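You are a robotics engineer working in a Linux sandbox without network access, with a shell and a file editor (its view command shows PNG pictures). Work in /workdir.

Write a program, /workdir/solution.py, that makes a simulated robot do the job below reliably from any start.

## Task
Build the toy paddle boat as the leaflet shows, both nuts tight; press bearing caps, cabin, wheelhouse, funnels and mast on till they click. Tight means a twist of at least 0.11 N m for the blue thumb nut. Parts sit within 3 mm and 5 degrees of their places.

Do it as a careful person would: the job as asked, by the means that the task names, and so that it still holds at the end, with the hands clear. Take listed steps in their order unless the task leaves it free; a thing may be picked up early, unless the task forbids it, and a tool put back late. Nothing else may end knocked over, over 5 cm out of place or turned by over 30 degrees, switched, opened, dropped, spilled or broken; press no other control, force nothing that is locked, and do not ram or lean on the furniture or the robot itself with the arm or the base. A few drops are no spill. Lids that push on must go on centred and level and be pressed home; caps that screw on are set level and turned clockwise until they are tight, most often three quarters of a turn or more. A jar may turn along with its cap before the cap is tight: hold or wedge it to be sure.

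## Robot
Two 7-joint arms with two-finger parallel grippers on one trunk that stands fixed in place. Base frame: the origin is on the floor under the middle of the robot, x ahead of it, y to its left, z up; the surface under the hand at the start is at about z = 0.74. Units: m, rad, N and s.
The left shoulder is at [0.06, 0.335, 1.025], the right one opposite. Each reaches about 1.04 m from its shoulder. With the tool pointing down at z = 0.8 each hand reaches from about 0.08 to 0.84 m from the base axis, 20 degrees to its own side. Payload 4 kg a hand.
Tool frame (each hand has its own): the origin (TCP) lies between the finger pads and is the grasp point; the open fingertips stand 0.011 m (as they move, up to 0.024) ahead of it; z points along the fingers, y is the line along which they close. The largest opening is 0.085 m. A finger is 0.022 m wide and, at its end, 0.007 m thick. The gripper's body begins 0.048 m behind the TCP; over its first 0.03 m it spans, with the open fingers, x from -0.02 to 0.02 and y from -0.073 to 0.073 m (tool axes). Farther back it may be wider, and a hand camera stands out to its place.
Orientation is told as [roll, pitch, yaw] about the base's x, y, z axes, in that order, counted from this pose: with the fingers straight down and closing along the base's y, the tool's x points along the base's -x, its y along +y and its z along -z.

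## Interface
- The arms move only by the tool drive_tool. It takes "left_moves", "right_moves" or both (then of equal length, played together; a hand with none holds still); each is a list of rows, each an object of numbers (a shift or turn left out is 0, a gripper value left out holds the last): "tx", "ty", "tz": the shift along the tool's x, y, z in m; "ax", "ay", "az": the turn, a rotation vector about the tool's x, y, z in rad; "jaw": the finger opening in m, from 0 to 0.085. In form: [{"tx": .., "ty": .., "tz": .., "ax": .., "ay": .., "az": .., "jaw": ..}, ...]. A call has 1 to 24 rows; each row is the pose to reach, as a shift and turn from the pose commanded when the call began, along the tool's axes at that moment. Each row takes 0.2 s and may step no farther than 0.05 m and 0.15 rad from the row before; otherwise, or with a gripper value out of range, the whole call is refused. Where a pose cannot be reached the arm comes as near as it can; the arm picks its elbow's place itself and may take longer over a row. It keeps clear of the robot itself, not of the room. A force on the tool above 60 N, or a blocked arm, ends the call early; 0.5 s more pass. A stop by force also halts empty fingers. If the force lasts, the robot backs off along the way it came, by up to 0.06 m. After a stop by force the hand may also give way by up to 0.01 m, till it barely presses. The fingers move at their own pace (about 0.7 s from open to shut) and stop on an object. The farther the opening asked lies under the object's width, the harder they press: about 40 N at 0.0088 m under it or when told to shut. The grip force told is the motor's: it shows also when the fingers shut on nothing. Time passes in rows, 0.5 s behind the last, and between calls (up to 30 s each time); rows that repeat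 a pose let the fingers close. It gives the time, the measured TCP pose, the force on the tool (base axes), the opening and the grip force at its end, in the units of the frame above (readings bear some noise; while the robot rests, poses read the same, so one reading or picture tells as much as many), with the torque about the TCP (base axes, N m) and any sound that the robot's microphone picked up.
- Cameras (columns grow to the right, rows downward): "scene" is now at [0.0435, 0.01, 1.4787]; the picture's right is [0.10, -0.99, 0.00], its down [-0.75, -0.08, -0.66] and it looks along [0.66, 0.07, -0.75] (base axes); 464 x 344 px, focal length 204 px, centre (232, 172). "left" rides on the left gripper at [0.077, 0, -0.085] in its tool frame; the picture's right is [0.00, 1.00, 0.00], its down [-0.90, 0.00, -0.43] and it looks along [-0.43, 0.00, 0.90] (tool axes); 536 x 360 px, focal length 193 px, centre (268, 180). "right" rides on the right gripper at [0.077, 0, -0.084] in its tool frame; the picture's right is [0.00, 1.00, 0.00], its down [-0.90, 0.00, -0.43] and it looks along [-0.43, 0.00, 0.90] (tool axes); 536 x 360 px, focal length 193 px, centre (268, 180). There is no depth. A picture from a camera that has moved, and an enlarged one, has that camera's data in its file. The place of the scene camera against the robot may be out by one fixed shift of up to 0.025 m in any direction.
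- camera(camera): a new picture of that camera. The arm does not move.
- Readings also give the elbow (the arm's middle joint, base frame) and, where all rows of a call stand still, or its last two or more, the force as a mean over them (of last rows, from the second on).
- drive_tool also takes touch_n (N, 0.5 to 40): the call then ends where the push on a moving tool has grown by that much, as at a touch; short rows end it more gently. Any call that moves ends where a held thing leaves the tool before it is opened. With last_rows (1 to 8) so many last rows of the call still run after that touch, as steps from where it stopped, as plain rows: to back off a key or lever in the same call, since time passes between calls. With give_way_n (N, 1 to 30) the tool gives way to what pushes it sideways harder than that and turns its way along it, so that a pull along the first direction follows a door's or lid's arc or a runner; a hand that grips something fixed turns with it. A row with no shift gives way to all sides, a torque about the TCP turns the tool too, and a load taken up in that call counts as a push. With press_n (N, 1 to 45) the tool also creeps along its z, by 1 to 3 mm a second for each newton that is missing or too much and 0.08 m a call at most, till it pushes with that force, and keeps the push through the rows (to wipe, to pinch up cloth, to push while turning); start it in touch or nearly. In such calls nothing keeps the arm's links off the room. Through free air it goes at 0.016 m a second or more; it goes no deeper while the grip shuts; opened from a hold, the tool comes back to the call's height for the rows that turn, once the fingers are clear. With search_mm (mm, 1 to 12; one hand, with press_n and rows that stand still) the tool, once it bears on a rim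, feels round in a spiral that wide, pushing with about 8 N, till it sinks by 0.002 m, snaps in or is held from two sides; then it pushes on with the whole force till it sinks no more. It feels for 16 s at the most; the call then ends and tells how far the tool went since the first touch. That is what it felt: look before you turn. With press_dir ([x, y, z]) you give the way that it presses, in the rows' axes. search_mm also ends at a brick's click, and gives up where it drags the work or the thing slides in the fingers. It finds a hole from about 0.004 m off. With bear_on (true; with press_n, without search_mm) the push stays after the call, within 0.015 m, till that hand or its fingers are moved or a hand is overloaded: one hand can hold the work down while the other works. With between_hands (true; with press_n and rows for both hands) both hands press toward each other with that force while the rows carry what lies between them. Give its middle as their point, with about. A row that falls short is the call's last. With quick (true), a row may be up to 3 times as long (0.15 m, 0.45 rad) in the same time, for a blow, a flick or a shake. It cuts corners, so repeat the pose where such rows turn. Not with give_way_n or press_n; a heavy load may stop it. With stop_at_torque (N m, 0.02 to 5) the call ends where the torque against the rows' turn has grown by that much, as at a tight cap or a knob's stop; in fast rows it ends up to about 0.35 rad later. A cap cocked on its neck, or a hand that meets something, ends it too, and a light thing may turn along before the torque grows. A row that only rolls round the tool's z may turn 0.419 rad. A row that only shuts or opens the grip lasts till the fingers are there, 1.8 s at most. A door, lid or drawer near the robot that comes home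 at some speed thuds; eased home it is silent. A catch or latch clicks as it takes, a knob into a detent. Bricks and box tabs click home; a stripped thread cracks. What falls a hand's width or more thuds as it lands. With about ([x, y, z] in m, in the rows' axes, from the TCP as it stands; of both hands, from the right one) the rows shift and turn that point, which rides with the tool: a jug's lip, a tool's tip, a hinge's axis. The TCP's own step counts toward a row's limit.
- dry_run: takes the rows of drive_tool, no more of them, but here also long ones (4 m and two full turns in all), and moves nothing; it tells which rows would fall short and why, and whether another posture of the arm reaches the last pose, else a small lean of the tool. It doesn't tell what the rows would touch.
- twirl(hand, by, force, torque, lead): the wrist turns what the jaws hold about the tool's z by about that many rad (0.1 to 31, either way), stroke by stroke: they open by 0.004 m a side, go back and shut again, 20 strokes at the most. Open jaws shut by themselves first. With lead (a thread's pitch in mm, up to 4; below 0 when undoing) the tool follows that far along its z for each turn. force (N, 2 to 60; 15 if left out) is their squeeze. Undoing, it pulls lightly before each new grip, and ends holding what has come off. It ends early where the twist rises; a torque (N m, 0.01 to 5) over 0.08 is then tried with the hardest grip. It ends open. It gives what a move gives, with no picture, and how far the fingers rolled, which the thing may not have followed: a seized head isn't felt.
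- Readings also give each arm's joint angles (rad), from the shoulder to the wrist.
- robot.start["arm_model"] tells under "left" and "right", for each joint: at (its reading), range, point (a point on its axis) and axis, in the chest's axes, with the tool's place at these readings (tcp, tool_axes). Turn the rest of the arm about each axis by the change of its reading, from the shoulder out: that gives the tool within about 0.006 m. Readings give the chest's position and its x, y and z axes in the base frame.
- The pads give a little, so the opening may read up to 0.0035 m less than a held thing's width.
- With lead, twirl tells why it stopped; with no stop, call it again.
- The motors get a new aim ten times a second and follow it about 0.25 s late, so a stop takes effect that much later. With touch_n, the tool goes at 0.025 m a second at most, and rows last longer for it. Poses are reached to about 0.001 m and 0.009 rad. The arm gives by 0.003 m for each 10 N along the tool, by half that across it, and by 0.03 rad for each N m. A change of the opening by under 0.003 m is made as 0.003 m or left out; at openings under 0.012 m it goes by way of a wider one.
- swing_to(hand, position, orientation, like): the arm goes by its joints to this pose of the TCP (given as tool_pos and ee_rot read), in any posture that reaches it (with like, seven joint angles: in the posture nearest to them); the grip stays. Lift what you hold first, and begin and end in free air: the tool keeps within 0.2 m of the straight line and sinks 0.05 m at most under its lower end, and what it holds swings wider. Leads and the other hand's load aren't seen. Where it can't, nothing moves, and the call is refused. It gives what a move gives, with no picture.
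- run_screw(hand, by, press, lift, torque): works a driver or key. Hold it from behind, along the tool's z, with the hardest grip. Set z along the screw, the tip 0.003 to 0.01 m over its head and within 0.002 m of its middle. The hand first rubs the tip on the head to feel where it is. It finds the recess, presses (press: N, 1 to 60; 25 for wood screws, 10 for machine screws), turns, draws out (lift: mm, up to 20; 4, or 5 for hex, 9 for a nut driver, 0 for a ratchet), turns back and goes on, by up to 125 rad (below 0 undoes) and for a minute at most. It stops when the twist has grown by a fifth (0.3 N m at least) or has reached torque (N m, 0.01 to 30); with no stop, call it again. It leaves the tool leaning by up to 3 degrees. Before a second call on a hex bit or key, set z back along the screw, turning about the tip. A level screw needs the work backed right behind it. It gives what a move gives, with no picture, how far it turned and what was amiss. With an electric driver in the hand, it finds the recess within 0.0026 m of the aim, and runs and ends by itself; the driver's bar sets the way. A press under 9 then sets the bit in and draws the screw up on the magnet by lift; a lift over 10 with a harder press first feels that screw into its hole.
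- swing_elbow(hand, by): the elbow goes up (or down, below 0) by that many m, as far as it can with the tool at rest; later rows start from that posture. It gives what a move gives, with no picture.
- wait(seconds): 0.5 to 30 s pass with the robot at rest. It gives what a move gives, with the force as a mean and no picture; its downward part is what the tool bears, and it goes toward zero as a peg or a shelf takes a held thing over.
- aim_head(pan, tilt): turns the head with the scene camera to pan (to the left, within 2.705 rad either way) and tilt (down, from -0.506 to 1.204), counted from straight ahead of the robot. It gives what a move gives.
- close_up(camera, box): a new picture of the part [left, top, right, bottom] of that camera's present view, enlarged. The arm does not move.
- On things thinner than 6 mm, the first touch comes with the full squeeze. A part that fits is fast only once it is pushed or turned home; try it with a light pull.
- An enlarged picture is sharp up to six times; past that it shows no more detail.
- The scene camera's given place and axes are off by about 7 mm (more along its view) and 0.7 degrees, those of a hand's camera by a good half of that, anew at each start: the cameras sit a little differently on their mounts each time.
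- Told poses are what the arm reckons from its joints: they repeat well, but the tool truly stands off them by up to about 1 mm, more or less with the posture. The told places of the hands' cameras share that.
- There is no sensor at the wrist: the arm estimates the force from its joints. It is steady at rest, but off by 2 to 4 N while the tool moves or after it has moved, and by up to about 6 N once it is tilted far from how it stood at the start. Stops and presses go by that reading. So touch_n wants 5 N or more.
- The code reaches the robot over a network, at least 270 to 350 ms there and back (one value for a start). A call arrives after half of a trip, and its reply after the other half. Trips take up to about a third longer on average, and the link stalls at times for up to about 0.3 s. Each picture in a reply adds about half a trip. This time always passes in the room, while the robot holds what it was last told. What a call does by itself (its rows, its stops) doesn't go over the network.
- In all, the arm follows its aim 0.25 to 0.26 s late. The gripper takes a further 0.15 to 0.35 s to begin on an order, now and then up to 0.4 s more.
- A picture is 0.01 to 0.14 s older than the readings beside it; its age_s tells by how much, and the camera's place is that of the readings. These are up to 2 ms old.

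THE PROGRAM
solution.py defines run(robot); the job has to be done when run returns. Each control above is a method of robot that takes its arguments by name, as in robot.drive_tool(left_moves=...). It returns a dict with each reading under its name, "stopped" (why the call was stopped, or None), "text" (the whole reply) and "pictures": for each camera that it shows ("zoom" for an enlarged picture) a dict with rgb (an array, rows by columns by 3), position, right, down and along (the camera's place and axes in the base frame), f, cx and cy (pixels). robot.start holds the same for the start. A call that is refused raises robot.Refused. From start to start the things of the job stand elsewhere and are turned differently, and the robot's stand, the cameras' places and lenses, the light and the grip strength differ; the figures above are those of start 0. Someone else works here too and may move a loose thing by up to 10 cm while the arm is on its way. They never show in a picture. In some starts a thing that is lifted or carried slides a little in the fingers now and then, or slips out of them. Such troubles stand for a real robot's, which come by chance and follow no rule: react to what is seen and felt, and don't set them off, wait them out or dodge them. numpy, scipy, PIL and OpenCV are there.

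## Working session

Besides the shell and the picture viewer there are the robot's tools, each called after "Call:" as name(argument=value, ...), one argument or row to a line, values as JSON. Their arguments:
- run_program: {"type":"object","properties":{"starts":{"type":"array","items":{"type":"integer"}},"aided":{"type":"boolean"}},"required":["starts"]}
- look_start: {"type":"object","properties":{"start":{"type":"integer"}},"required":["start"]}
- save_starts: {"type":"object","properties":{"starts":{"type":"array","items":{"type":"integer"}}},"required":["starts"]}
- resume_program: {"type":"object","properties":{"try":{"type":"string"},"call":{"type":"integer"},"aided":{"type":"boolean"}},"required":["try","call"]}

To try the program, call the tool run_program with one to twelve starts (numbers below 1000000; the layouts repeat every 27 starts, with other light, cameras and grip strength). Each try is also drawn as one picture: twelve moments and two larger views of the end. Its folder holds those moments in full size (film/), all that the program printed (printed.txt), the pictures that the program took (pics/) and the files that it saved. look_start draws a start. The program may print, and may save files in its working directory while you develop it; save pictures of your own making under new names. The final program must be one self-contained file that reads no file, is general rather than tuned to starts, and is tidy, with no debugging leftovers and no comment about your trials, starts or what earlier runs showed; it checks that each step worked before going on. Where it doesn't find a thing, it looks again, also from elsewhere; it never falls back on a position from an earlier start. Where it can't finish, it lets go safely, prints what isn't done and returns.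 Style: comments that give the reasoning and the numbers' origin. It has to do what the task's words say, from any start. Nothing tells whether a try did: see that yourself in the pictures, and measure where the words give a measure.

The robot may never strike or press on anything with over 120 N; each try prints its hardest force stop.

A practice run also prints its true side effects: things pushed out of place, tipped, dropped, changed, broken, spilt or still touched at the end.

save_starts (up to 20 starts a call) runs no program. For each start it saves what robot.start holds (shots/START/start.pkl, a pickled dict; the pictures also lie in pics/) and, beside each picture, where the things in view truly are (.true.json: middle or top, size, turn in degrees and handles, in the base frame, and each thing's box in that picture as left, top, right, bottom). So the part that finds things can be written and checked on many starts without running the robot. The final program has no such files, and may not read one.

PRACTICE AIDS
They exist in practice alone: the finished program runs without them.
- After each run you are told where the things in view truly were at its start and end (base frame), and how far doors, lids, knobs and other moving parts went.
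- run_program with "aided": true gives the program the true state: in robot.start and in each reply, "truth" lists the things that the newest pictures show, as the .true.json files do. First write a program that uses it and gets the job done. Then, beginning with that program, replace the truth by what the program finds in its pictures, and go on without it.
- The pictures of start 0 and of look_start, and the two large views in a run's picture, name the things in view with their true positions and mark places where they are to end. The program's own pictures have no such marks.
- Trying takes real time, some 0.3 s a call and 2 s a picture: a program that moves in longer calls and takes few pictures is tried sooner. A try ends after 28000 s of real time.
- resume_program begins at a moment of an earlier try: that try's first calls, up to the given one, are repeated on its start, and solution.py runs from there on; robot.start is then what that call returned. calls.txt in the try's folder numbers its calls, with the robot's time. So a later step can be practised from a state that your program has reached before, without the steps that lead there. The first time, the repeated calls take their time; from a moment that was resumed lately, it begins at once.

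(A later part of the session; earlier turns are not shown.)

View /workdir/view/a.png

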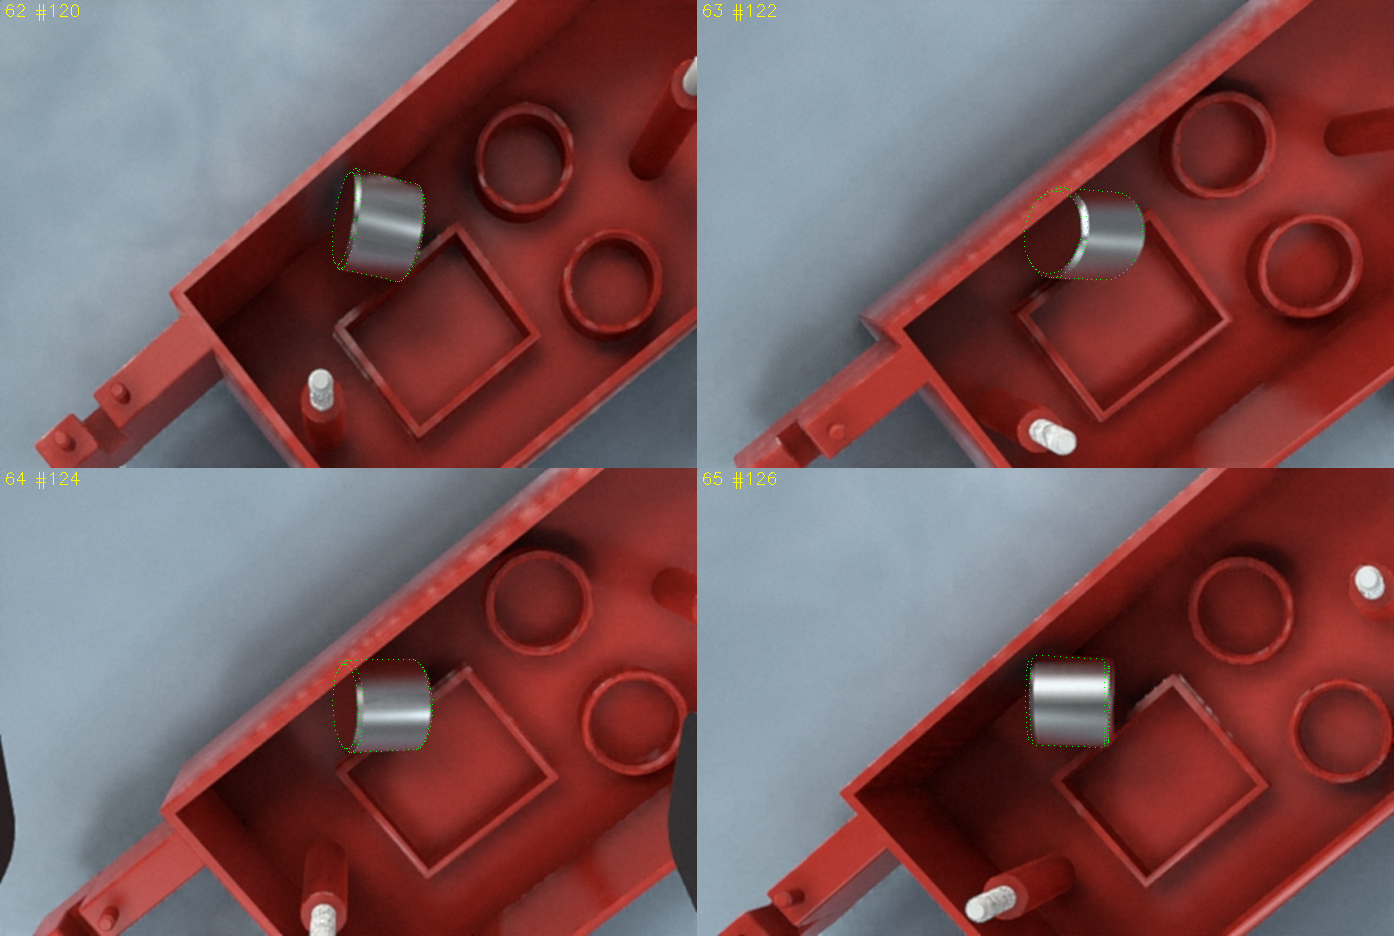

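Call:
run_program(
  starts=[175,189,190,191,195,197,199,201,203,204,207,208],
  aided=false,
)

```text
start 175: the program ran to its end; ended at 1247 s after 501 calls; force stops 0; side effects: none; picture: runs/036_start175/film.png
truly, at the start (base frame, m): red boat hull middle [0.719, 0.082, 0.767], turned -97.0 degrees; steel ballast weight middle [0.568, 0.181, 0.75], turned -106.0 degrees; steel ballast weight middle [0.614, 0.284, 0.75], turned -122.0 degrees; orange float block middle [0.655, 0.46, 0.754], turned -100.0 degrees; yellow paddle wheel middle [0.727, 0.282, 0.766], turned -94.0 degrees; cream deck middle [0.811, -0.238, 0.747], turned -84.0 degrees; green sailor middle [0.589, -0.215, 0.758], turned -92.0 degrees; purple sailor middle [0.584, -0.26, 0.758], turned -109.0 degrees; orange life ring middle [0.564, -0.137, 0.745], turned -83.0 degrees; black bearing cap middle [0.672, 0.387, 0.746], turned -89.0 degrees; black bearing cap middle [0.606, 0.343, 0.746], turned -57.0 degrees; blue thumb nut middle [0.71, -0.124, 0.749], turned -99.0 degrees; blue thumb nut middle [0.651, -0.211, 0.749], turned -85.0 degrees; white cabin middle [0.826, 0.329, 0.761], turned -91.0 degrees; red funnel middle [0.721, -0.257, 0.759], turned -57.0 degrees; red funnel middle [0.673, -0.27, 0.759], turned -127.0 degrees
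truly, at the end (base frame, m): red boat hull middle [0.664, 0.05, 0.767], turned -107.0 degrees; steel ballast weight middle [0.676, 0.013, 0.754], turned -93.0 degrees; steel ballast weight middle [0.633, 0.026, 0.754], turned -155.0 degrees; orange float block middle [0.67, 0.067, 0.758], turned 73.0 degrees; yellow paddle wheel middle [0.697, 0.16, 0.771], turned 73.0 degrees; cream deck middle [0.656, 0.023, 0.785], turned -107.0 degrees; green sailor middle [0.622, 0.017, 0.8], turned -34.0 degrees; purple sailor middle [0.681, 0.0, 0.8], turned -66.0 degrees; orange life ring middle [0.635, -0.045, 0.787], turned -56.0 degrees; black bearing cap middle [0.731, 0.149, 0.784], turned -107.0 degrees; black bearing cap middle [0.664, 0.169, 0.784], turned -107.0 degrees; blue thumb nut middle [0.645, -0.011, 0.791], turned -77.0 degrees; blue thumb nut middle [0.682, 0.109, 0.791], turned -44.0 degrees; white cabin middle [0.666, 0.055, 0.804], turned -107.0 degrees; blue wheelhouse middle [0.66, 0.038, 0.834], turned -107.0 degrees; red funnel middle [0.658, 0.08, 0.835], turned -45.0 degrees
The boat is built.

start 189: the program ran to its end; ended at 1391 s after 540 calls; force stops 0; side effects: none; picture: runs/036_start189/film.png
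truly, at the start (base frame, m): red boat hull middle [0.728, 0.087, 0.767], turned -74.0 degrees; steel ballast weight middle [0.59, 0.256, 0.75], turned -108.0 degrees; steel ballast weight middle [0.573, 0.33, 0.75], turned -107.0 degrees; orange float block middle [0.675, 0.457, 0.754], turned -58.0 degrees; yellow paddle wheel middle [0.668, 0.304, 0.766], turned -80.0 degrees; cream deck middle [0.87, -0.263, 0.747], turned -92.0 degrees; green sailor middle [0.626, -0.22, 0.758], turned -110.0 degrees; purple sailor middle [0.586, -0.188, 0.758], turned -70.0 degrees; orange life ring middle [0.582, -0.018, 0.745], turned -80.0 degrees; black bearing cap middle [0.649, 0.393, 0.746], turned -65.0 degrees; black bearing cap middle [0.704, 0.387, 0.746], turned -87.0 degrees; blue thumb nut middle [0.723, -0.087, 0.749], turned -63.0 degrees; blue thumb nut middle [0.689, -0.226, 0.749], turned -72.0 degrees; white cabin middle [0.798, 0.317, 0.761], turned -76.0 degrees; blue wheelhouse middle [0.789, 0.444, 0.757], turned -106.0 degrees; red funnel middle [0.767, -0.162, 0.759], turned -72.0 degrees
truly, at the end (base frame, m): red boat hull middle [0.648, 0.069, 0.767], turned -75.0 degrees; steel ballast weight middle [0.635, 0.032, 0.754], turned -45.0 degrees; steel ballast weight middle [0.677, 0.043, 0.754], turned -77.0 degrees; orange float block middle [0.644, 0.086, 0.758], turned -75.0 degrees; yellow paddle wheel middle [0.619, 0.179, 0.771], turned -75.0 degrees; cream deck middle [0.655, 0.043, 0.785], turned -75.0 degrees; green sailor middle [0.629, 0.02, 0.8], turned -19.0 degrees; purple sailor middle [0.689, 0.036, 0.8], turned -100.0 degrees; orange life ring middle [0.674, -0.027, 0.787], turned -35.0 degrees; black bearing cap middle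 [0.585, 0.17, 0.784], turned -75.0 degrees; black bearing cap middle [0.652, 0.188, 0.784], turned -75.0 degrees; blue thumb nut middle [0.632, 0.129, 0.791], turned -73.0 degrees; blue thumb nut middle [0.665, 0.007, 0.791], turned -14.0 degrees; white cabin middle [0.647, 0.075, 0.804], turned -75.0 degrees; blue wheelhouse middle [0.651, 0.058, 0.834], turned -75.0 degrees; red funnel middle [0.655, 0.099, 0.835], turned -13.0 degrees
Trouble with the weight: the fingers did not close on the weight.
The boat is built.

start 190: the program ran to its end; ended at 1300 s after 506 calls; force stops 0; side effects: none; picture: runs/036_start190/film.png
truly, at the start (base frame, m): red boat hull middle [0.71, 0.067, 0.767], turned -114.0 degrees; steel ballast weight middle [0.573, 0.233, 0.75], turned -85.0 degrees; steel ballast weight middle [0.579, 0.319, 0.75], turned -113.0 degrees; orange float block middle [0.631, 0.367, 0.754], turned -100.0 degrees; yellow paddle wheel middle [0.741, 0.287, 0.766], turned -103.0 degrees; cream deck middle [0.799, -0.234, 0.747], turned -101.0 degrees; green sailor middle [0.662, -0.143, 0.758], turned -84.0 degrees; purple sailor middle [0.701, -0.273, 0.758], turned -96.0 degrees; orange life ring middle [0.572, -0.03, 0.745], turned -68.0 degrees; black bearing cap middle [0.698, 0.407, 0.746], turned -86.0 degrees; black bearing cap middle [0.67, 0.272, 0.746], turned -102.0 degrees; blue thumb nut middle [0.704, -0.125, 0.749], turned -76.0 degrees; blue thumb nut middle [0.67, -0.184, 0.749], turned -115.0 degrees; white cabin middle [0.856, 0.288, 0.761], turned -97.0 degrees; blue wheelhouse middle [0.778, 0.395, 0.757], turned -101.0 degrees; red funnel middle [0.645, -0.28, 0.759], turned -86.0 degrees
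truly, at the end (base frame, m): red boat hull middle [0.668, 0.05, 0.767], turned -90.0 degrees; steel ballast weight middle [0.646, 0.018, 0.754], turned -85.0 degrees; steel ballast weight middle [0.69, 0.018, 0.754], turned -98.0 degrees; orange float block middle [0.668, 0.068, 0.758], turned 90.0 degrees; yellow paddle wheel middle [0.667, 0.164, 0.771], turned 90.0 degrees; cream deck middle [0.669, 0.023, 0.785], turned -90.0 degrees; green sailor middle [0.638, 0.007, 0.8], turned -8.0 degrees; purple sailor middle [0.699, 0.007, 0.8], turned -50.0 degrees; orange life ring middle [0.669, -0.049, 0.787], turned -38.0 degrees; black bearing cap middle [0.703, 0.164, 0.784], turned -90.0 degrees; black bearing cap middle [0.633, 0.164, 0.784], turned -90.0 degrees; blue thumb nut middle [0.668, -0.014, 0.791], turned -59.0 degrees; blue thumb nut middle [0.668, 0.112, 0.791], turned -88.0 degrees; white cabin middle [0.669, 0.056, 0.804], turned -90.0 degrees; blue wheelhouse middle [0.669, 0.038, 0.834], turned -90.0 degrees; red funnel middle [0.655, 0.077, 0.835], turned -86.0 degrees
The boat is built.

start 191: the program ran to its end; ended at 1210 s after 490 calls; force stops 0; side effects: none; picture: runs/036_start191/film.png
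truly, at the start (base frame, m): red boat hull middle [0.67, 0.065, 0.767], turned -103.0 degrees; steel ballast weight middle [0.592, 0.254, 0.75], turned -86.0 degrees; steel ballast weight middle [0.643, 0.347, 0.75], turned -86.0 degrees; orange float block middle [0.583, 0.412, 0.754], turned -80.0 degrees; yellow paddle wheel middle [0.676, 0.274, 0.766], turned -83.0 degrees; cream deck middle [0.799, -0.216, 0.747], turned -104.0 degrees; green sailor middle [0.567, -0.202, 0.758], turned -99.0 degrees; purple sailor middle [0.55, -0.276, 0.758], turned -98.0 degrees; orange life ring middle [0.582, -0.151, 0.745], turned -82.0 degrees; black bearing cap middle [0.663, 0.424, 0.746], turned -83.0 degrees; blue thumb nut middle [0.687, -0.139, 0.749], turned -72.0 degrees; blue thumb nut middle [0.698, -0.181, 0.749], turned -107.0 degrees; white cabin middle [0.796, 0.266, 0.761], turned -103.0 degrees; blue wheelhouse middle [0.836, 0.415, 0.757], turned -144.0 degrees; red funnel middle [0.647, -0.278, 0.759], turned -62.0 degrees; red funnel middle [0.737, -0.356, 0.759], turned -86.0 degrees
truly, at the end (base frame, m): red boat hull middle [0.669, 0.065, 0.767], turned -104.0 degrees; steel ballast weight middle [0.64, 0.039, 0.754], turned -100.0 degrees; steel ballast weight middle [0.683, 0.028, 0.754], turned -84.0 degrees; orange float block middle [0.674, 0.082, 0.758], turned -104.0 degrees; yellow paddle wheel middle [0.697, 0.175, 0.771], turned -104.0 degrees; cream deck middle [0.663, 0.038, 0.785], turned -104.0 degrees; green sailor middle [0.629, 0.03, 0.8], turned -38.0 degrees; purple sailor middle [0.689, 0.015, 0.8], turned -22.0 degrees; orange life ring middle [0.645, -0.032, 0.787], turned -50.0 degrees; black bearing cap middle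 [0.731, 0.166, 0.784], turned -104.0 degrees; black bearing cap middle [0.664, 0.184, 0.784], turned -104.0 degrees; blue thumb nut middle [0.654, 0.003, 0.791], turned -103.0 degrees; blue thumb nut middle [0.685, 0.125, 0.791], turned -41.0 degrees; white cabin middle [0.671, 0.07, 0.804], turned -104.0 degrees; blue wheelhouse middle [0.666, 0.053, 0.834], turned -104.0 degrees; red funnel middle [0.662, 0.094, 0.835], turned -60.0 degrees
The boat is built.

start 195: the program ran to its end; ended at 1557 s after 605 calls; force stops 0; side effects: none; picture: runs/036_start195/film.png
truly, at the start (base frame, m): red boat hull middle [0.691, 0.062, 0.767], turned -93.0 degrees; steel ballast weight middle [0.598, 0.279, 0.75], turned -86.0 degrees; steel ballast weight middle [0.559, 0.213, 0.75], turned -123.0 degrees; orange float block middle [0.641, 0.453, 0.754], turned -45.0 degrees; yellow paddle wheel middle [0.724, 0.255, 0.766], turned -78.0 degrees; cream deck middle [0.823, -0.193, 0.747], turned -98.0 degrees; green sailor middle [0.555, -0.193, 0.758], turned -88.0 degrees; purple sailor middle [0.605, -0.182, 0.758], turned -76.0 degrees; orange life ring middle [0.66, -0.139, 0.745], turned -91.0 degrees; black bearing cap middle [0.578, 0.38, 0.746], turned -120.0 degrees; black bearing cap middle [0.644, 0.378, 0.746], turned -98.0 degrees; blue thumb nut middle [0.799, -0.039, 0.749], turned -90.0 degrees; blue thumb nut middle [0.715, -0.189, 0.749], turned -106.0 degrees; white cabin middle [0.85, 0.257, 0.761], turned -49.0 degrees; blue wheelhouse middle [0.911, 0.348, 0.757], turned -125.0 degrees; red funnel middle [0.659, -0.271, 0.759], turned -83.0 degrees
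truly, at the end (base frame, m): red boat hull middle [0.647, 0.049, 0.767], turned -94.0 degrees; yellow paddle wheel middle [0.656, 0.163, 0.771], turned -94.0 degrees; cream deck middle [0.646, 0.021, 0.785], turned -95.0 degrees; green sailor middle [0.613, 0.008, 0.8], turned -17.0 degrees; purple sailor middle [0.675, 0.003, 0.8], turned -20.0 degrees; orange life ring middle [0.64, -0.051, 0.787], turned -80.0 degrees; black bearing cap middle [0.621, 0.165, 0.784], turned -94.0 degrees; black bearing cap middle [0.691, 0.16, 0.784], turned -94.0 degrees; blue thumb nut middle [0.652, 0.111, 0.791], turned -31.0 degrees; blue thumb nut middle [0.642, -0.015, 0.791], turned -65.0 degrees; white cabin middle [0.648, 0.055, 0.804], turned -94.0 degrees; blue wheelhouse middle [0.647, 0.037, 0.834], turned -95.0 degrees; red funnel middle [0.636, 0.077, 0.835], turned -88.0 degrees; red funnel middle [0.664, 0.075, 0.835], turned -28.0 degrees; yellow mast middle [0.647, 0.041, 0.867], turned -17.0 degrees
Trouble with the cap: the fingers did not close on the cap.
Trouble with the deck: the right hand was stopped: stopped in row 3 (right hand): the held thing left the tool; the commanded pose is now the measured one.
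Trouble with the cabin: the left hand was stopped: stopped in row 5 (left hand): the held thing left the tool; the commanded pose is now the measured one.
The boat is built.

start 197: the program ran to its end; ended at 1300 s after 496 calls; force stops 0; side effects: none; picture: runs/036_start197/film.png
truly, at the start (base frame, m): red boat hull middle [0.718, 0.062, 0.767], turned -94.0 degrees; steel ballast weight middle [0.726, 0.34, 0.75], turned -97.0 degrees; steel ballast weight middle [0.637, 0.341, 0.75], turned -114.0 degrees; orange float block middle [0.575, 0.405, 0.754], turned -97.0 degrees; yellow paddle wheel middle [0.671, 0.264, 0.766], turned -74.0 degrees; cream deck middle [0.832, -0.288, 0.747], turned -121.0 degrees; green sailor middle [0.698, -0.173, 0.758], turned -111.0 degrees; purple sailor middle [0.628, -0.237, 0.758], turned -89.0 degrees; orange life ring middle [0.616, -0.069, 0.745], turned -118.0 degrees; black bearing cap middle [0.775, 0.38, 0.746], turned -114.0 degrees; black bearing cap middle [0.704, 0.394, 0.746], turned -76.0 degrees; blue thumb nut middle [0.663, -0.126, 0.749], turned -78.0 degrees; blue thumb nut middle [0.656, -0.19, 0.749], turned -85.0 degrees; white cabin middle [0.818, 0.305, 0.761], turned -44.0 degrees; blue wheelhouse middle [0.883, 0.394, 0.757], turned -77.0 degrees; red funnel middle [0.648, -0.302, 0.759], turned -83.0 degrees
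truly, at the end (base frame, m): red boat hull middle [0.653, 0.05, 0.767], turned -70.0 degrees; steel ballast weight middle [0.685, 0.028, 0.754], turned -62.0 degrees; steel ballast weight middle [0.644, 0.013, 0.754], turned -108.0 degrees; orange float block middle [0.647, 0.067, 0.758], turned 110.0 degrees; yellow paddle wheel middle [0.614, 0.157, 0.771], turned -70.0 degrees; cream deck middle [0.662, 0.024, 0.785], turned -70.0 degrees; green sailor middle [0.639, -0.001, 0.8], turned -16.0 degrees; purple sailor middle [0.697, 0.021, 0.8], turned -114.0 degrees; orange life ring middle [0.688, -0.044, 0.787], turned -172.0 degrees; black bearing cap middle [0.58, 0.145, 0.784], turned -70.0 degrees; black bearing cap middle [0.646, 0.169, 0.784], turned -70.0 degrees; blue thumb nut middle [0.631, 0.108, 0.791], turned -127.0 degrees; blue thumb nut middle [0.675, -0.01, 0.791], turned -37.0 degrees; white cabin middle [0.651, 0.056, 0.804], turned -70.0 degrees; blue wheelhouse middle [0.657, 0.039, 0.834], turned -69.0 degrees; red funnel middle [0.63, 0.07, 0.835], turned -77.0 degrees
The boat is built.

start 199: the program ran to its end; ended at 1499 s after 580 calls; force stops 0; side effects: none; picture: runs/036_start199/film.png
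truly, at the start (base frame, m): red boat hull middle [0.734, 0.088, 0.767], turned -66.0 degrees; steel ballast weight middle [0.565, 0.255, 0.75], turned -102.0 degrees; steel ballast weight middle [0.565, 0.338, 0.75], turned -82.0 degrees; orange float block middle [0.676, 0.463, 0.754], turned -107.0 degrees; yellow paddle wheel middle [0.703, 0.31, 0.766], turned -89.0 degrees; cream deck middle [0.842, -0.269, 0.747], turned -60.0 degrees; green sailor middle [0.636, -0.204, 0.758], turned -127.0 degrees; purple sailor middle [0.698, -0.149, 0.758], turned -106.0 degrees; orange life ring middle [0.58, -0.022, 0.745], turned -126.0 degrees; black bearing cap middle [0.8, 0.263, 0.746], turned -94.0 degrees; black bearing cap middle [0.607, 0.265, 0.746], turned -81.0 degrees; blue thumb nut middle [0.58, -0.077, 0.749], turned -66.0 degrees; blue thumb nut middle [0.683, -0.22, 0.749], turned -117.0 degrees; white cabin middle [0.841, 0.33, 0.761], turned -93.0 degrees; blue wheelhouse middle [0.883, 0.426, 0.757], turned -132.0 degrees; red funnel middle [0.666, -0.273, 0.759], turned -58.0 degrees
truly, at the end (base frame, m): red boat hull middle [0.675, 0.023, 0.767], turned -83.0 degrees; steel ballast weight middle [0.656, -0.012, 0.754], turned -81.0 degrees; steel ballast weight middle [0.701, -0.006, 0.754], turned -60.0 degrees; orange float block middle [0.673, 0.041, 0.758], turned 96.0 degrees; yellow paddle wheel middle [0.661, 0.136, 0.771], turned 97.0 degrees; cream deck middle [0.679, -0.005, 0.785], turned -83.0 degrees; green sailor middle [0.65, -0.024, 0.8], turned -46.0 degrees; purple sailor middle [0.712, -0.017, 0.8], turned -54.0 degrees; orange life ring middle [0.687, -0.077, 0.787], turned -88.0 degrees; black bearing cap middle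 [0.627, 0.132, 0.784], turned -83.0 degrees; black bearing cap middle [0.697, 0.14, 0.784], turned -83.0 degrees; blue thumb nut middle [0.682, -0.041, 0.791], turned -29.0 degrees; blue thumb nut middle [0.668, 0.084, 0.791], turned -47.0 degrees; white cabin middle [0.675, 0.028, 0.804], turned -83.0 degrees; blue wheelhouse middle [0.677, 0.011, 0.834], turned -83.0 degrees; red funnel middle [0.659, 0.048, 0.835], turned -67.0 degrees
Trouble with the wheel: the left hand was stopped: stopped in row 1 (left hand): the held thing left the tool; the commanded pose is now the measured one.
The boat is built.

start 201: the program ran to its end; ended at 1287 s after 509 calls; force stops 0; side effects: none; picture: runs/036_start201/film.png
truly, at the start (base frame, m): red boat hull middle [0.696, 0.053, 0.767], turned -79.0 degrees; steel ballast weight middle [0.608, 0.239, 0.75], turned -98.0 degrees; steel ballast weight middle [0.575, 0.338, 0.75], turned -96.0 degrees; orange float block middle [0.573, 0.445, 0.754], turned -71.0 degrees; yellow paddle wheel middle [0.686, 0.314, 0.766], turned -95.0 degrees; cream deck middle [0.874, -0.234, 0.747], turned -64.0 degrees; green sailor middle [0.705, -0.128, 0.758], turned -117.0 degrees; purple sailor middle [0.713, -0.203, 0.758], turned -91.0 degrees; orange life ring middle [0.57, -0.131, 0.745], turned -89.0 degrees; black bearing cap middle [0.754, 0.338, 0.746], turned -82.0 degrees; black bearing cap middle [0.763, 0.401, 0.746], turned -82.0 degrees; blue thumb nut middle [0.818, -0.075, 0.749], turned -84.0 degrees; blue thumb nut middle [0.655, -0.116, 0.749], turned -61.0 degrees; white cabin middle [0.82, 0.217, 0.761], turned -76.0 degrees; blue wheelhouse middle [0.801, 0.304, 0.757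], turned -79.0 degrees; red funnel middle [0.729, -0.259, 0.759], turned -92.0 degrees
truly, at the end (base frame, m): red boat hull middle [0.617, 0.056, 0.767], turned -79.0 degrees; steel ballast weight middle [0.601, 0.02, 0.754], turned -86.0 degrees; steel ballast weight middle [0.645, 0.029, 0.754], turned -70.0 degrees; orange float block middle [0.613, 0.073, 0.758], turned -79.0 degrees; yellow paddle wheel middle [0.596, 0.167, 0.771], turned 101.0 degrees; cream deck middle [0.622, 0.028, 0.785], turned -79.0 degrees; green sailor middle [0.595, 0.007, 0.8], turned -31.0 degrees; purple sailor middle [0.655, 0.019, 0.8], turned -20.0 degrees; orange life ring middle [0.636, -0.042, 0.787], turned -48.0 degrees; black bearing cap middle [0.561, 0.161, 0.784], turned -79.0 degrees; black bearing cap middle [0.629, 0.174, 0.784], turned -79.0 degrees; blue thumb nut middle [0.605, 0.116, 0.791], turned -14.0 degrees; blue thumb nut middle [0.629, -0.007, 0.791], turned -76.0 degrees; white cabin middle [0.615, 0.061, 0.804], turned -79.0 degrees; blue wheelhouse middle [0.619, 0.044, 0.834], turned -79.0 degrees; red funnel middle [0.597, 0.079, 0.835], turned -81.0 degrees
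The boat is built.

start 203: the program ran to its end; ended at 1646 s after 637 calls; force stops 0; side effects: none; picture: runs/036_start203/film.png
truly, at the start (base frame, m): red boat hull middle [0.669, 0.053, 0.767], turned -90.0 degrees; steel ballast weight middle [0.628, 0.245, 0.75], turned -89.0 degrees; steel ballast weight middle [0.569, 0.334, 0.75], turned -101.0 degrees; orange float block middle [0.637, 0.316, 0.754], turned -89.0 degrees; yellow paddle wheel middle [0.725, 0.248, 0.766], turned -86.0 degrees; cream deck middle [0.799, -0.215, 0.747], turned -78.0 degrees; green sailor middle [0.574, -0.066, 0.758], turned -50.0 degrees; purple sailor middle [0.62, -0.282, 0.758], turned -55.0 degrees; orange life ring middle [0.578, -0.121, 0.745], turned -116.0 degrees; black bearing cap middle [0.646, 0.417, 0.746], turned -116.0 degrees; black bearing cap middle [0.713, 0.415, 0.746], turned -55.0 degrees; blue thumb nut middle [0.746, -0.07, 0.749], turned -100.0 degrees; blue thumb nut middle [0.691, -0.227, 0.749], turned -98.0 degrees; white cabin middle [0.815, 0.26, 0.761], turned -77.0 degrees; blue wheelhouse middle [0.87, 0.363, 0.757], turned -79.0 degrees; red funnel middle [0.653, -0.176, 0.759], turned -54.0 degrees
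truly, at the end (base frame, m): red boat hull middle [0.662, 0.044, 0.767], turned -92.0 degrees; yellow paddle wheel middle [0.667, 0.157, 0.771], turned -92.0 degrees; cream deck middle [0.662, 0.017, 0.785], turned -92.0 degrees; green sailor middle [0.63, 0.003, 0.8], turned -127.0 degrees; purple sailor middle [0.693, 0.0, 0.8], turned 18.0 degrees; orange life ring middle [0.659, -0.055, 0.787], turned -73.0 degrees; black bearing cap middle [0.631, 0.159, 0.784], turned -92.0 degrees; black bearing cap middle [0.701, 0.156, 0.784], turned -92.0 degrees; blue thumb nut middle [0.664, 0.105, 0.791], turned -51.0 degrees; blue thumb nut middle [0.66, -0.02, 0.791], turned -58.0 degrees; white cabin middle [0.663, 0.05, 0.804], turned -92.0 degrees; blue wheelhouse middle [0.662, 0.032, 0.834], turned -92.0 degrees; red funnel middle [0.678, 0.071, 0.835], turned -10.0 degrees; red funnel middle [0.65, 0.072, 0.835], turned -103.0 degrees; yellow mast middle [0.662, 0.036, 0.867], turned -48.0 degrees
Trouble with the nut: the fingers did not close on the nut.
Trouble with the wheelhouse: the left hand was stopped: stopped in row 8 (left hand): the held thing left the tool; the commanded pose is now the measured one.
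The boat is built.

start 204: the program ran to its end; ended at 1274 s after 505 calls; force stops 0; side effects: none; picture: runs/036_start204/film.png
truly, at the start (base frame, m): red boat hull middle [0.701, 0.086, 0.767], turned -95.0 degrees; steel ballast weight middle [0.568, 0.271, 0.75], turned -106.0 degrees; steel ballast weight middle [0.591, 0.323, 0.75], turned -124.0 degrees; orange float block middle [0.615, 0.392, 0.754], turned -46.0 degrees; yellow paddle wheel middle [0.673, 0.28, 0.766], turned -83.0 degrees; cream deck middle [0.792, -0.184, 0.747], turned -92.0 degrees; green sailor middle [0.666, -0.146, 0.758], turned -79.0 degrees; purple sailor middle [0.64, -0.243, 0.758], turned -55.0 degrees; orange life ring middle [0.597, -0.053, 0.745], turned -106.0 degrees; black bearing cap middle [0.683, 0.36, 0.746], turned -102.0 degrees; black bearing cap middle [0.756, 0.271, 0.746], turned -57.0 degrees; blue thumb nut middle [0.654, -0.092, 0.749], turned -64.0 degrees; blue thumb nut middle [0.568, -0.181, 0.749], turned -65.0 degrees; white cabin middle [0.82, 0.314, 0.761], turned -80.0 degrees; blue wheelhouse middle [0.748, 0.463, 0.757], turned -114.0 degrees; red funnel middle [0.652, -0.294, 0.759], turned -121.0 degrees
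truly, at the end (base frame, m): red boat hull middle [0.666, 0.104, 0.767], turned -123.0 degrees; steel ballast weight middle [0.631, 0.089, 0.754], turned -153.0 degrees; steel ballast weight middle [0.667, 0.065, 0.754], turned -142.0 degrees; orange float block middle [0.676, 0.119, 0.758], turned 57.0 degrees; yellow paddle wheel middle [0.727, 0.2, 0.771], turned 57.0 degrees; cream deck middle [0.652, 0.081, 0.785], turned -123.0 degrees; green sailor middle [0.618, 0.085, 0.8], turned -37.0 degrees; purple sailor middle [0.67, 0.051, 0.8], turned -13.0 degrees; orange life ring middle [0.612, 0.02, 0.787], turned -108.0 degrees; black bearing cap middle [0.757, 0.18, 0.784], turned -123.0 degrees; black bearing cap middle [0.699, 0.218, 0.784], turned -123.0 degrees; blue thumb nut middle [0.7, 0.156, 0.791], turned -2.0 degrees; blue thumb nut middle [0.631, 0.05, 0.791], turned -32.0 degrees; white cabin middle [0.67, 0.109, 0.804], turned -123.0 degrees; blue wheelhouse middle [0.66, 0.094, 0.834], turned -123.0 degrees; red funnel middle [0.67, 0.134, 0.835], turned -124.0 degrees
The boat is built.

start 207: the program ran to its end; ended at 1259 s after 498 calls; force stops 0; side effects: none; picture: runs/036_start207/film.png
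truly, at the start (base frame, m): red boat hull middle [0.712, 0.086, 0.767], turned -61.0 degrees; steel ballast weight middle [0.645, 0.339, 0.75], turned -81.0 degrees; steel ballast weight middle [0.59, 0.308, 0.75], turned -87.0 degrees; orange float block middle [0.592, 0.448, 0.754], turned -72.0 degrees; yellow paddle wheel middle [0.723, 0.279, 0.766], turned -97.0 degrees; cream deck middle [0.832, -0.242, 0.747], turned -85.0 degrees; green sailor middle [0.735, -0.187, 0.758], turned -121.0 degrees; purple sailor middle [0.578, -0.193, 0.758], turned -107.0 degrees; orange life ring middle [0.567, -0.024, 0.745], turned -57.0 degrees; black bearing cap middle [0.787, 0.394, 0.746], turned -104.0 degrees; black bearing cap middle [0.707, 0.396, 0.746], turned -93.0 degrees; blue thumb nut middle [0.695, -0.112, 0.749], turned -114.0 degrees; blue thumb nut middle [0.657, -0.2, 0.749], turned -87.0 degrees; white cabin middle [0.833, 0.308, 0.761], turned -82.0 degrees; blue wheelhouse middle [0.918, 0.375, 0.757], turned -94.0 degrees; red funnel middle [0.742, -0.288, 0.759], turned -86.0 degrees
truly, at the end (base frame, m): red boat hull middle [0.652, 0.058, 0.767], turned -79.0 degrees; steel ballast weight middle [0.68, 0.031, 0.754], turned -54.0 degrees; steel ballast weight middle [0.637, 0.022, 0.754], turned -87.0 degrees; orange float block middle [0.648, 0.075, 0.758], turned -79.0 degrees; yellow paddle wheel middle [0.63, 0.169, 0.771], turned 102.0 degrees; cream deck middle [0.657, 0.03, 0.785], turned -79.0 degrees; green sailor middle [0.629, 0.009, 0.8], turned -96.0 degrees; purple sailor middle [0.69, 0.022, 0.8], turned -141.0 degrees; orange life ring middle [0.672, -0.041, 0.787], turned -16.0 degrees; black bearing cap middle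 [0.595, 0.163, 0.784], turned -79.0 degrees; black bearing cap middle [0.664, 0.176, 0.784], turned -79.0 degrees; blue thumb nut middle [0.64, 0.118, 0.791], turned -137.0 degrees; blue thumb nut middle [0.664, -0.005, 0.791], turned -47.0 degrees; white cabin middle [0.65, 0.063, 0.804], turned -79.0 degrees; blue wheelhouse middle [0.654, 0.046, 0.834], turned -79.0 degrees; red funnel middle [0.633, 0.081, 0.835], turned -91.0 degrees
The boat is built.

start 208: the program ran to its end; ended at 1410 s after 550 calls; force stops 0; side effects: none; picture: runs/036_start208/film.png
truly, at the start (base frame, m): red boat hull middle [0.72, 0.042, 0.767], turned -95.0 degrees; steel ballast weight middle [0.598, 0.269, 0.75], turned -85.0 degrees; steel ballast weight middle [0.58, 0.332, 0.75], turned -90.0 degrees; orange float block middle [0.625, 0.459, 0.754], turned -70.0 degrees; yellow paddle wheel middle [0.743, 0.249, 0.766], turned -124.0 degrees; cream deck middle [0.78, -0.246, 0.747], turned -91.0 degrees; green sailor middle [0.655, -0.137, 0.758], turned -96.0 degrees; purple sailor middle [0.578, -0.187, 0.758], turned -79.0 degrees; orange life ring middle [0.567, -0.029, 0.745], turned -96.0 degrees; black bearing cap middle [0.63, 0.321, 0.746], turned -58.0 degrees; black bearing cap middle [0.747, 0.43, 0.746], turned -72.0 degrees; blue thumb nut middle [0.69, -0.235, 0.749], turned -64.0 degrees; white cabin middle [0.855, 0.292, 0.761], turned -74.0 degrees; blue wheelhouse middle [0.82, 0.449, 0.757], turned -128.0 degrees; red funnel middle [0.654, -0.184, 0.759], turned -118.0 degrees; red funnel middle [0.648, -0.259, 0.759], turned -86.0 degrees
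truly, at the end (base frame, m): red boat hull middle [0.674, 0.041, 0.767], turned -101.0 degrees; steel ballast weight middle [0.647, 0.013, 0.754], turned -96.0 degrees; steel ballast weight middle [0.69, 0.005, 0.754], turned -86.0 degrees; orange float block middle [0.678, 0.059, 0.758], turned -101.0 degrees; yellow paddle wheel middle [0.697, 0.153, 0.771], turned 79.0 degrees; cream deck middle [0.669, 0.014, 0.785], turned -101.0 degrees; green sailor middle [0.636, 0.005, 0.8], turned -62.0 degrees; purple sailor middle [0.696, -0.007, 0.8], turned -30.0 degrees; orange life ring middle [0.656, -0.057, 0.787], turned -76.0 degrees; black bearing cap middle [0.662, 0.16, 0.784], turned -101.0 degrees; black bearing cap middle [0.731, 0.146, 0.784], turned -101.0 degrees; blue thumb nut middle [0.686, 0.102, 0.791], turned -15.0 degrees; blue thumb nut middle [0.662, -0.022, 0.791], turned -9.0 degrees; white cabin middle [0.675, 0.047, 0.804], turned -101.0 degrees; blue wheelhouse middle [0.672, 0.03, 0.834], turned -101.0 degrees; red funnel middle [0.693, 0.065, 0.835], turned -84.0 degrees
Trouble with the weight: the left hand can't reach [633.  64. 786.].
The boat is built.
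```

```bash
cd /workdir && cmp solution.py /tmp/final_v8.py && echo same && ls runs | grep 036 && cat tools/ends.py && python3 tools/ends.py 036; ls runs/036_start208 runs/036_start208/film
```

```text
same
036_start175
036_start189
036_start190
036_start191
036_start195
036_start197
036_start199
036_start201
036_start203
036_start204
036_start207
036_start208
# montage of the last film frame of each start of a run
import sys,glob,cv2,numpy as np
ims=[]
for d in sorted(glob.glob(f'/workdir/runs/{sys.argv[1]}_*')):
    im=cv2.imread(sorted(glob.glob(d+'/film/*.png'))[-1]);h,w=im.shape[:2]
    b,g,r=[im[...,i].astype(int) for i in range(3)]
    m=((r>110)&(r>2*g)&(r>2*b)).astype('f4');m[:int(h*.47)]=0
    y,x=np.unravel_index(cv2.GaussianBlur(m,(0,0),w/40).argmax(),m.shape);s=w//9
    c=cv2.resize(im[max(0,y-s):y+s//2,max(0,x-s):x+s],(480,360),interpolation=cv2.INTER_CUBIC);cv2.putText(c,d.split('start')[-1],(4,20),0,.7,(0,255,255),2);ims.append(c)
while len(ims)%4: ims.append(ims[0]*0)
cv2.imwrite('/workdir/view/a.png',np.vstack([np.hstack(ims[i:i+4]) for i in range(0,len(ims),4)]))
runs/036_start208:
calls.txt
film
film.png
pics
printed.txt
solution.py

runs/036_start208/film:
00_0s.png
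01_41s.png
02_86s.png
03_134s.png
04_196s.png
05_273s.png
06_377s.png
07_525s.png
08_872s.png
09_1046s.png
10_1236s.png
11_1410s.png
```

View /workdir/view/a.png

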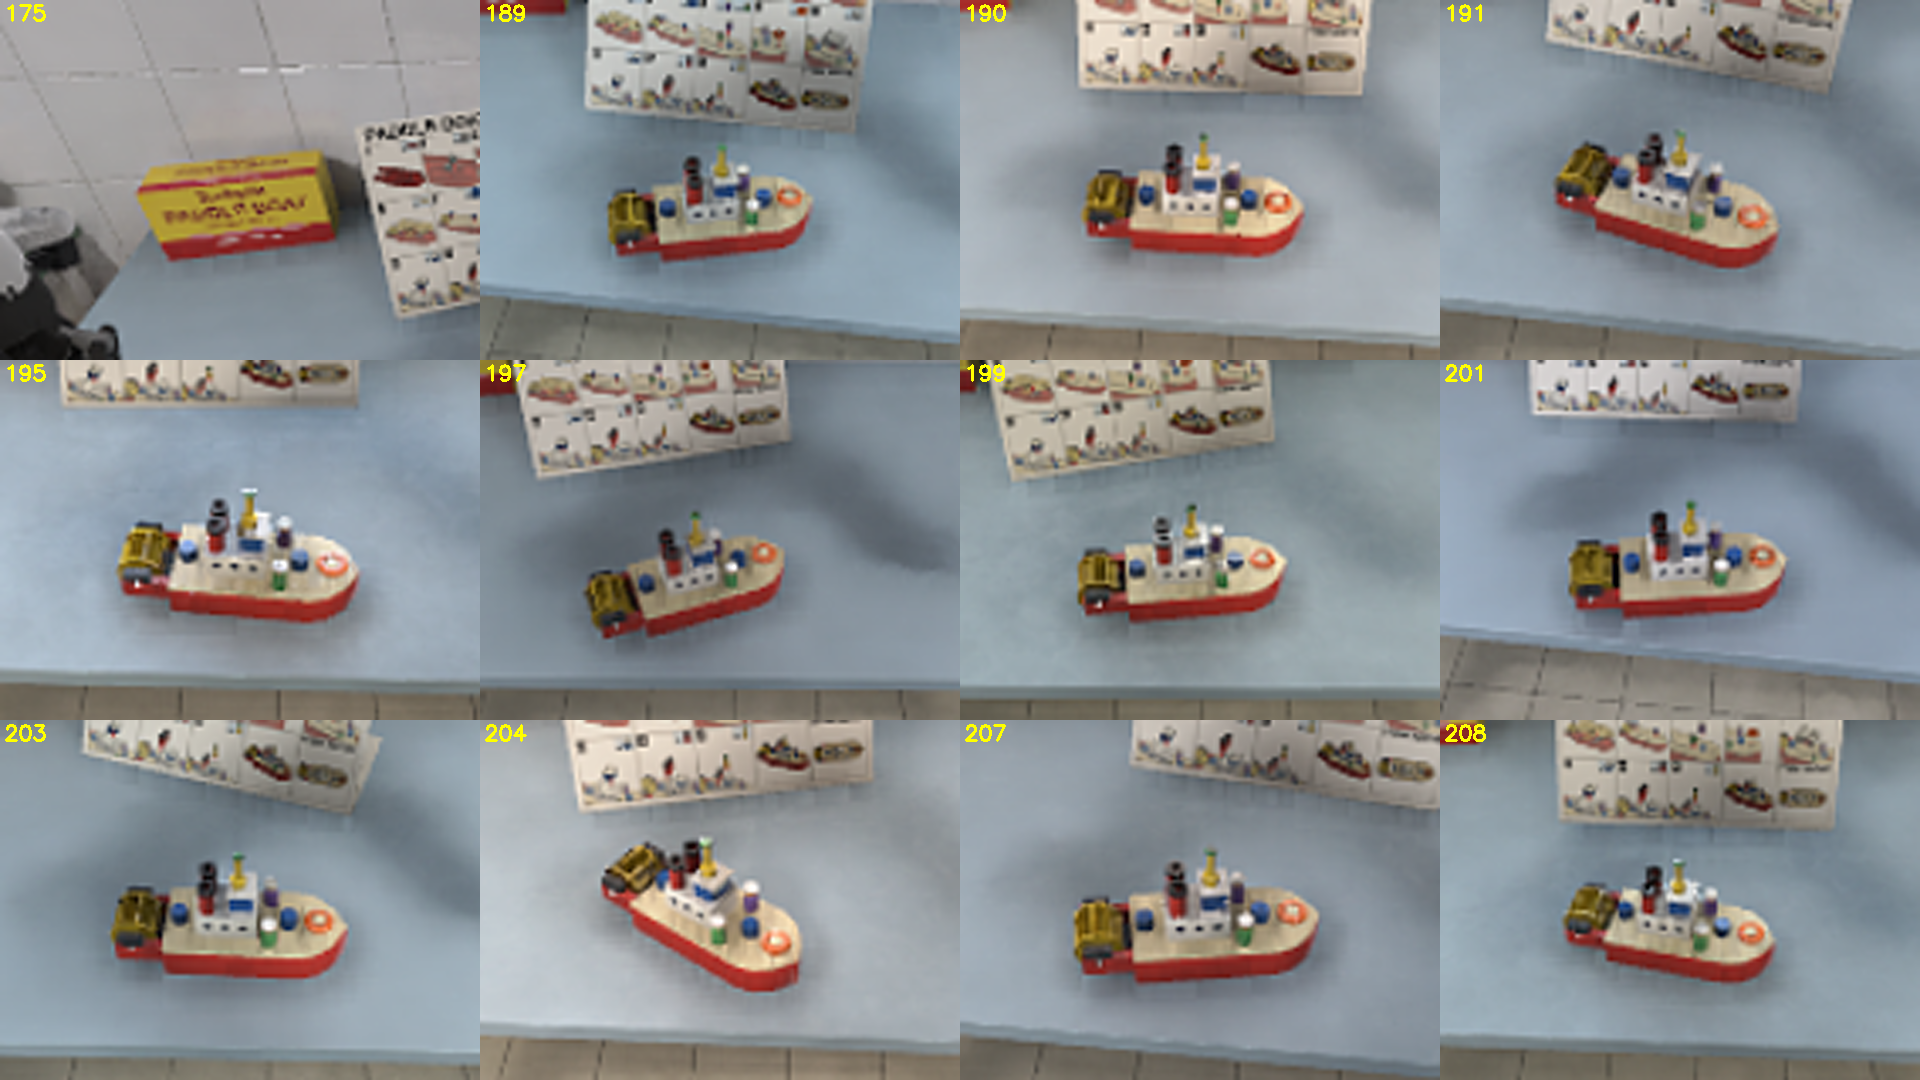

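```bash
cd /workdir && sed -n 1,75p runs/036_start208/calls.txt | cut -c1-230; ls runs/036_start208/pics | head -50 | tr '\n' ' '; ls runs/036_start208/pics | wc -l
```

```text
1 4.7 s drive_tool
2 6.4 s drive_tool
3 6.8 s close_up
4 9.0 s drive_tool
5 9.3 s close_up
6 9.9 s close_up
7 12.3 s drive_tool
8 12.7 s close_up
9 15.4 s drive_tool
10 15.8 s camera
11 20.8 s drive_tool
12 22.5 s drive_tool
13 22.9 s close_up
14 25.1 s drive_tool
15 25.5 s close_up
16 26.1 s close_up
17 28.7 s drive_tool
18 29.1 s close_up
19 31.8 s drive_tool
20 32.1 s camera
21 41.5 s drive_tool
22 45.2 s drive_tool
23 47.3 s drive_tool
24 47.7 s camera
25 48.2 s close_up
26 50.0 s close_up
27 54.9 s drive_tool
28 55.3 s camera
29 55.8 s close_up
30 59.5 s close_up
31 64.7 s drive_tool
32 68.5 s drive_tool
33 68.9 s camera
34 69.4 s close_up
35 73.2 s close_up
36 76.3 s close_up
37 80.4 s close_up
38 85.5 s drive_tool
39 85.9 s camera
40 86.5 s close_up
41 90.0 s close_up
42 92.9 s close_up
43 97.5 s close_up
44 105.3 s drive_tool
45 108.8 s drive_tool
46 110.0 s drive_tool
47 110.4 s close_up
48 112.8 s drive_tool
49 114.9 s drive_tool
50 116.8 s drive_tool
51 119.0 s drive_tool
52 120.4 s drive_tool
53 121.7 s drive_tool
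54 123.0 s drive_tool
55 124.2 s drive_tool
56 125.5 s drive_tool
57 126.8 s drive_tool
58 128.0 s drive_tool
59 129.5 s drive_tool
60 132.0 s drive_tool
61 133.5 s drive_tool
62 134.8 s drive_tool
63 136.3 s drive_tool
64 139.9 s drive_tool
65 142.0 s drive_tool
66 142.4 s camera
67 143.7 s close_up
68 145.7 s close_up
69 150.4 s drive_tool
70 150.7 s camera
71 151.3 s close_up
72 154.9 s close_up
73 160.4 s drive_tool
74 163.6 s drive_tool
75 164.0 s camera
000_left.json 000_left.png 000_right.json 000_right.png 000_scene.json 000_scene.png 004_zoom.json 004_zoom.png 006_zoom.json 006_zoom.png 007_zoom.json 007_zoom.png 010_zoom.json 010_zoom.png 012_left.json 012_left.png 016_zoom.json 016_zoom.png 018_zoom.json 018_zoom.png 019_zoom.json 019_zoom.png 022_zoom.json 022_zoom.png 025_right.json 025_right.png 031_left.json 031_left.png 032_zoom.json 032_zoom.png 033_zoom.json 033_zoom.png 036_left.json 036_left.png 037_zoom.json 037_zoom.png 038_zoom.json 038_zoom.png 042_right.json 042_right.png 043_zoom.json 043_zoom.png 044_zoom.json 044_zoom.png 046_zoom.json 046_zoom.png 047_zoom.json 047_zoom.png 051_right.json 051_right.png 306
```

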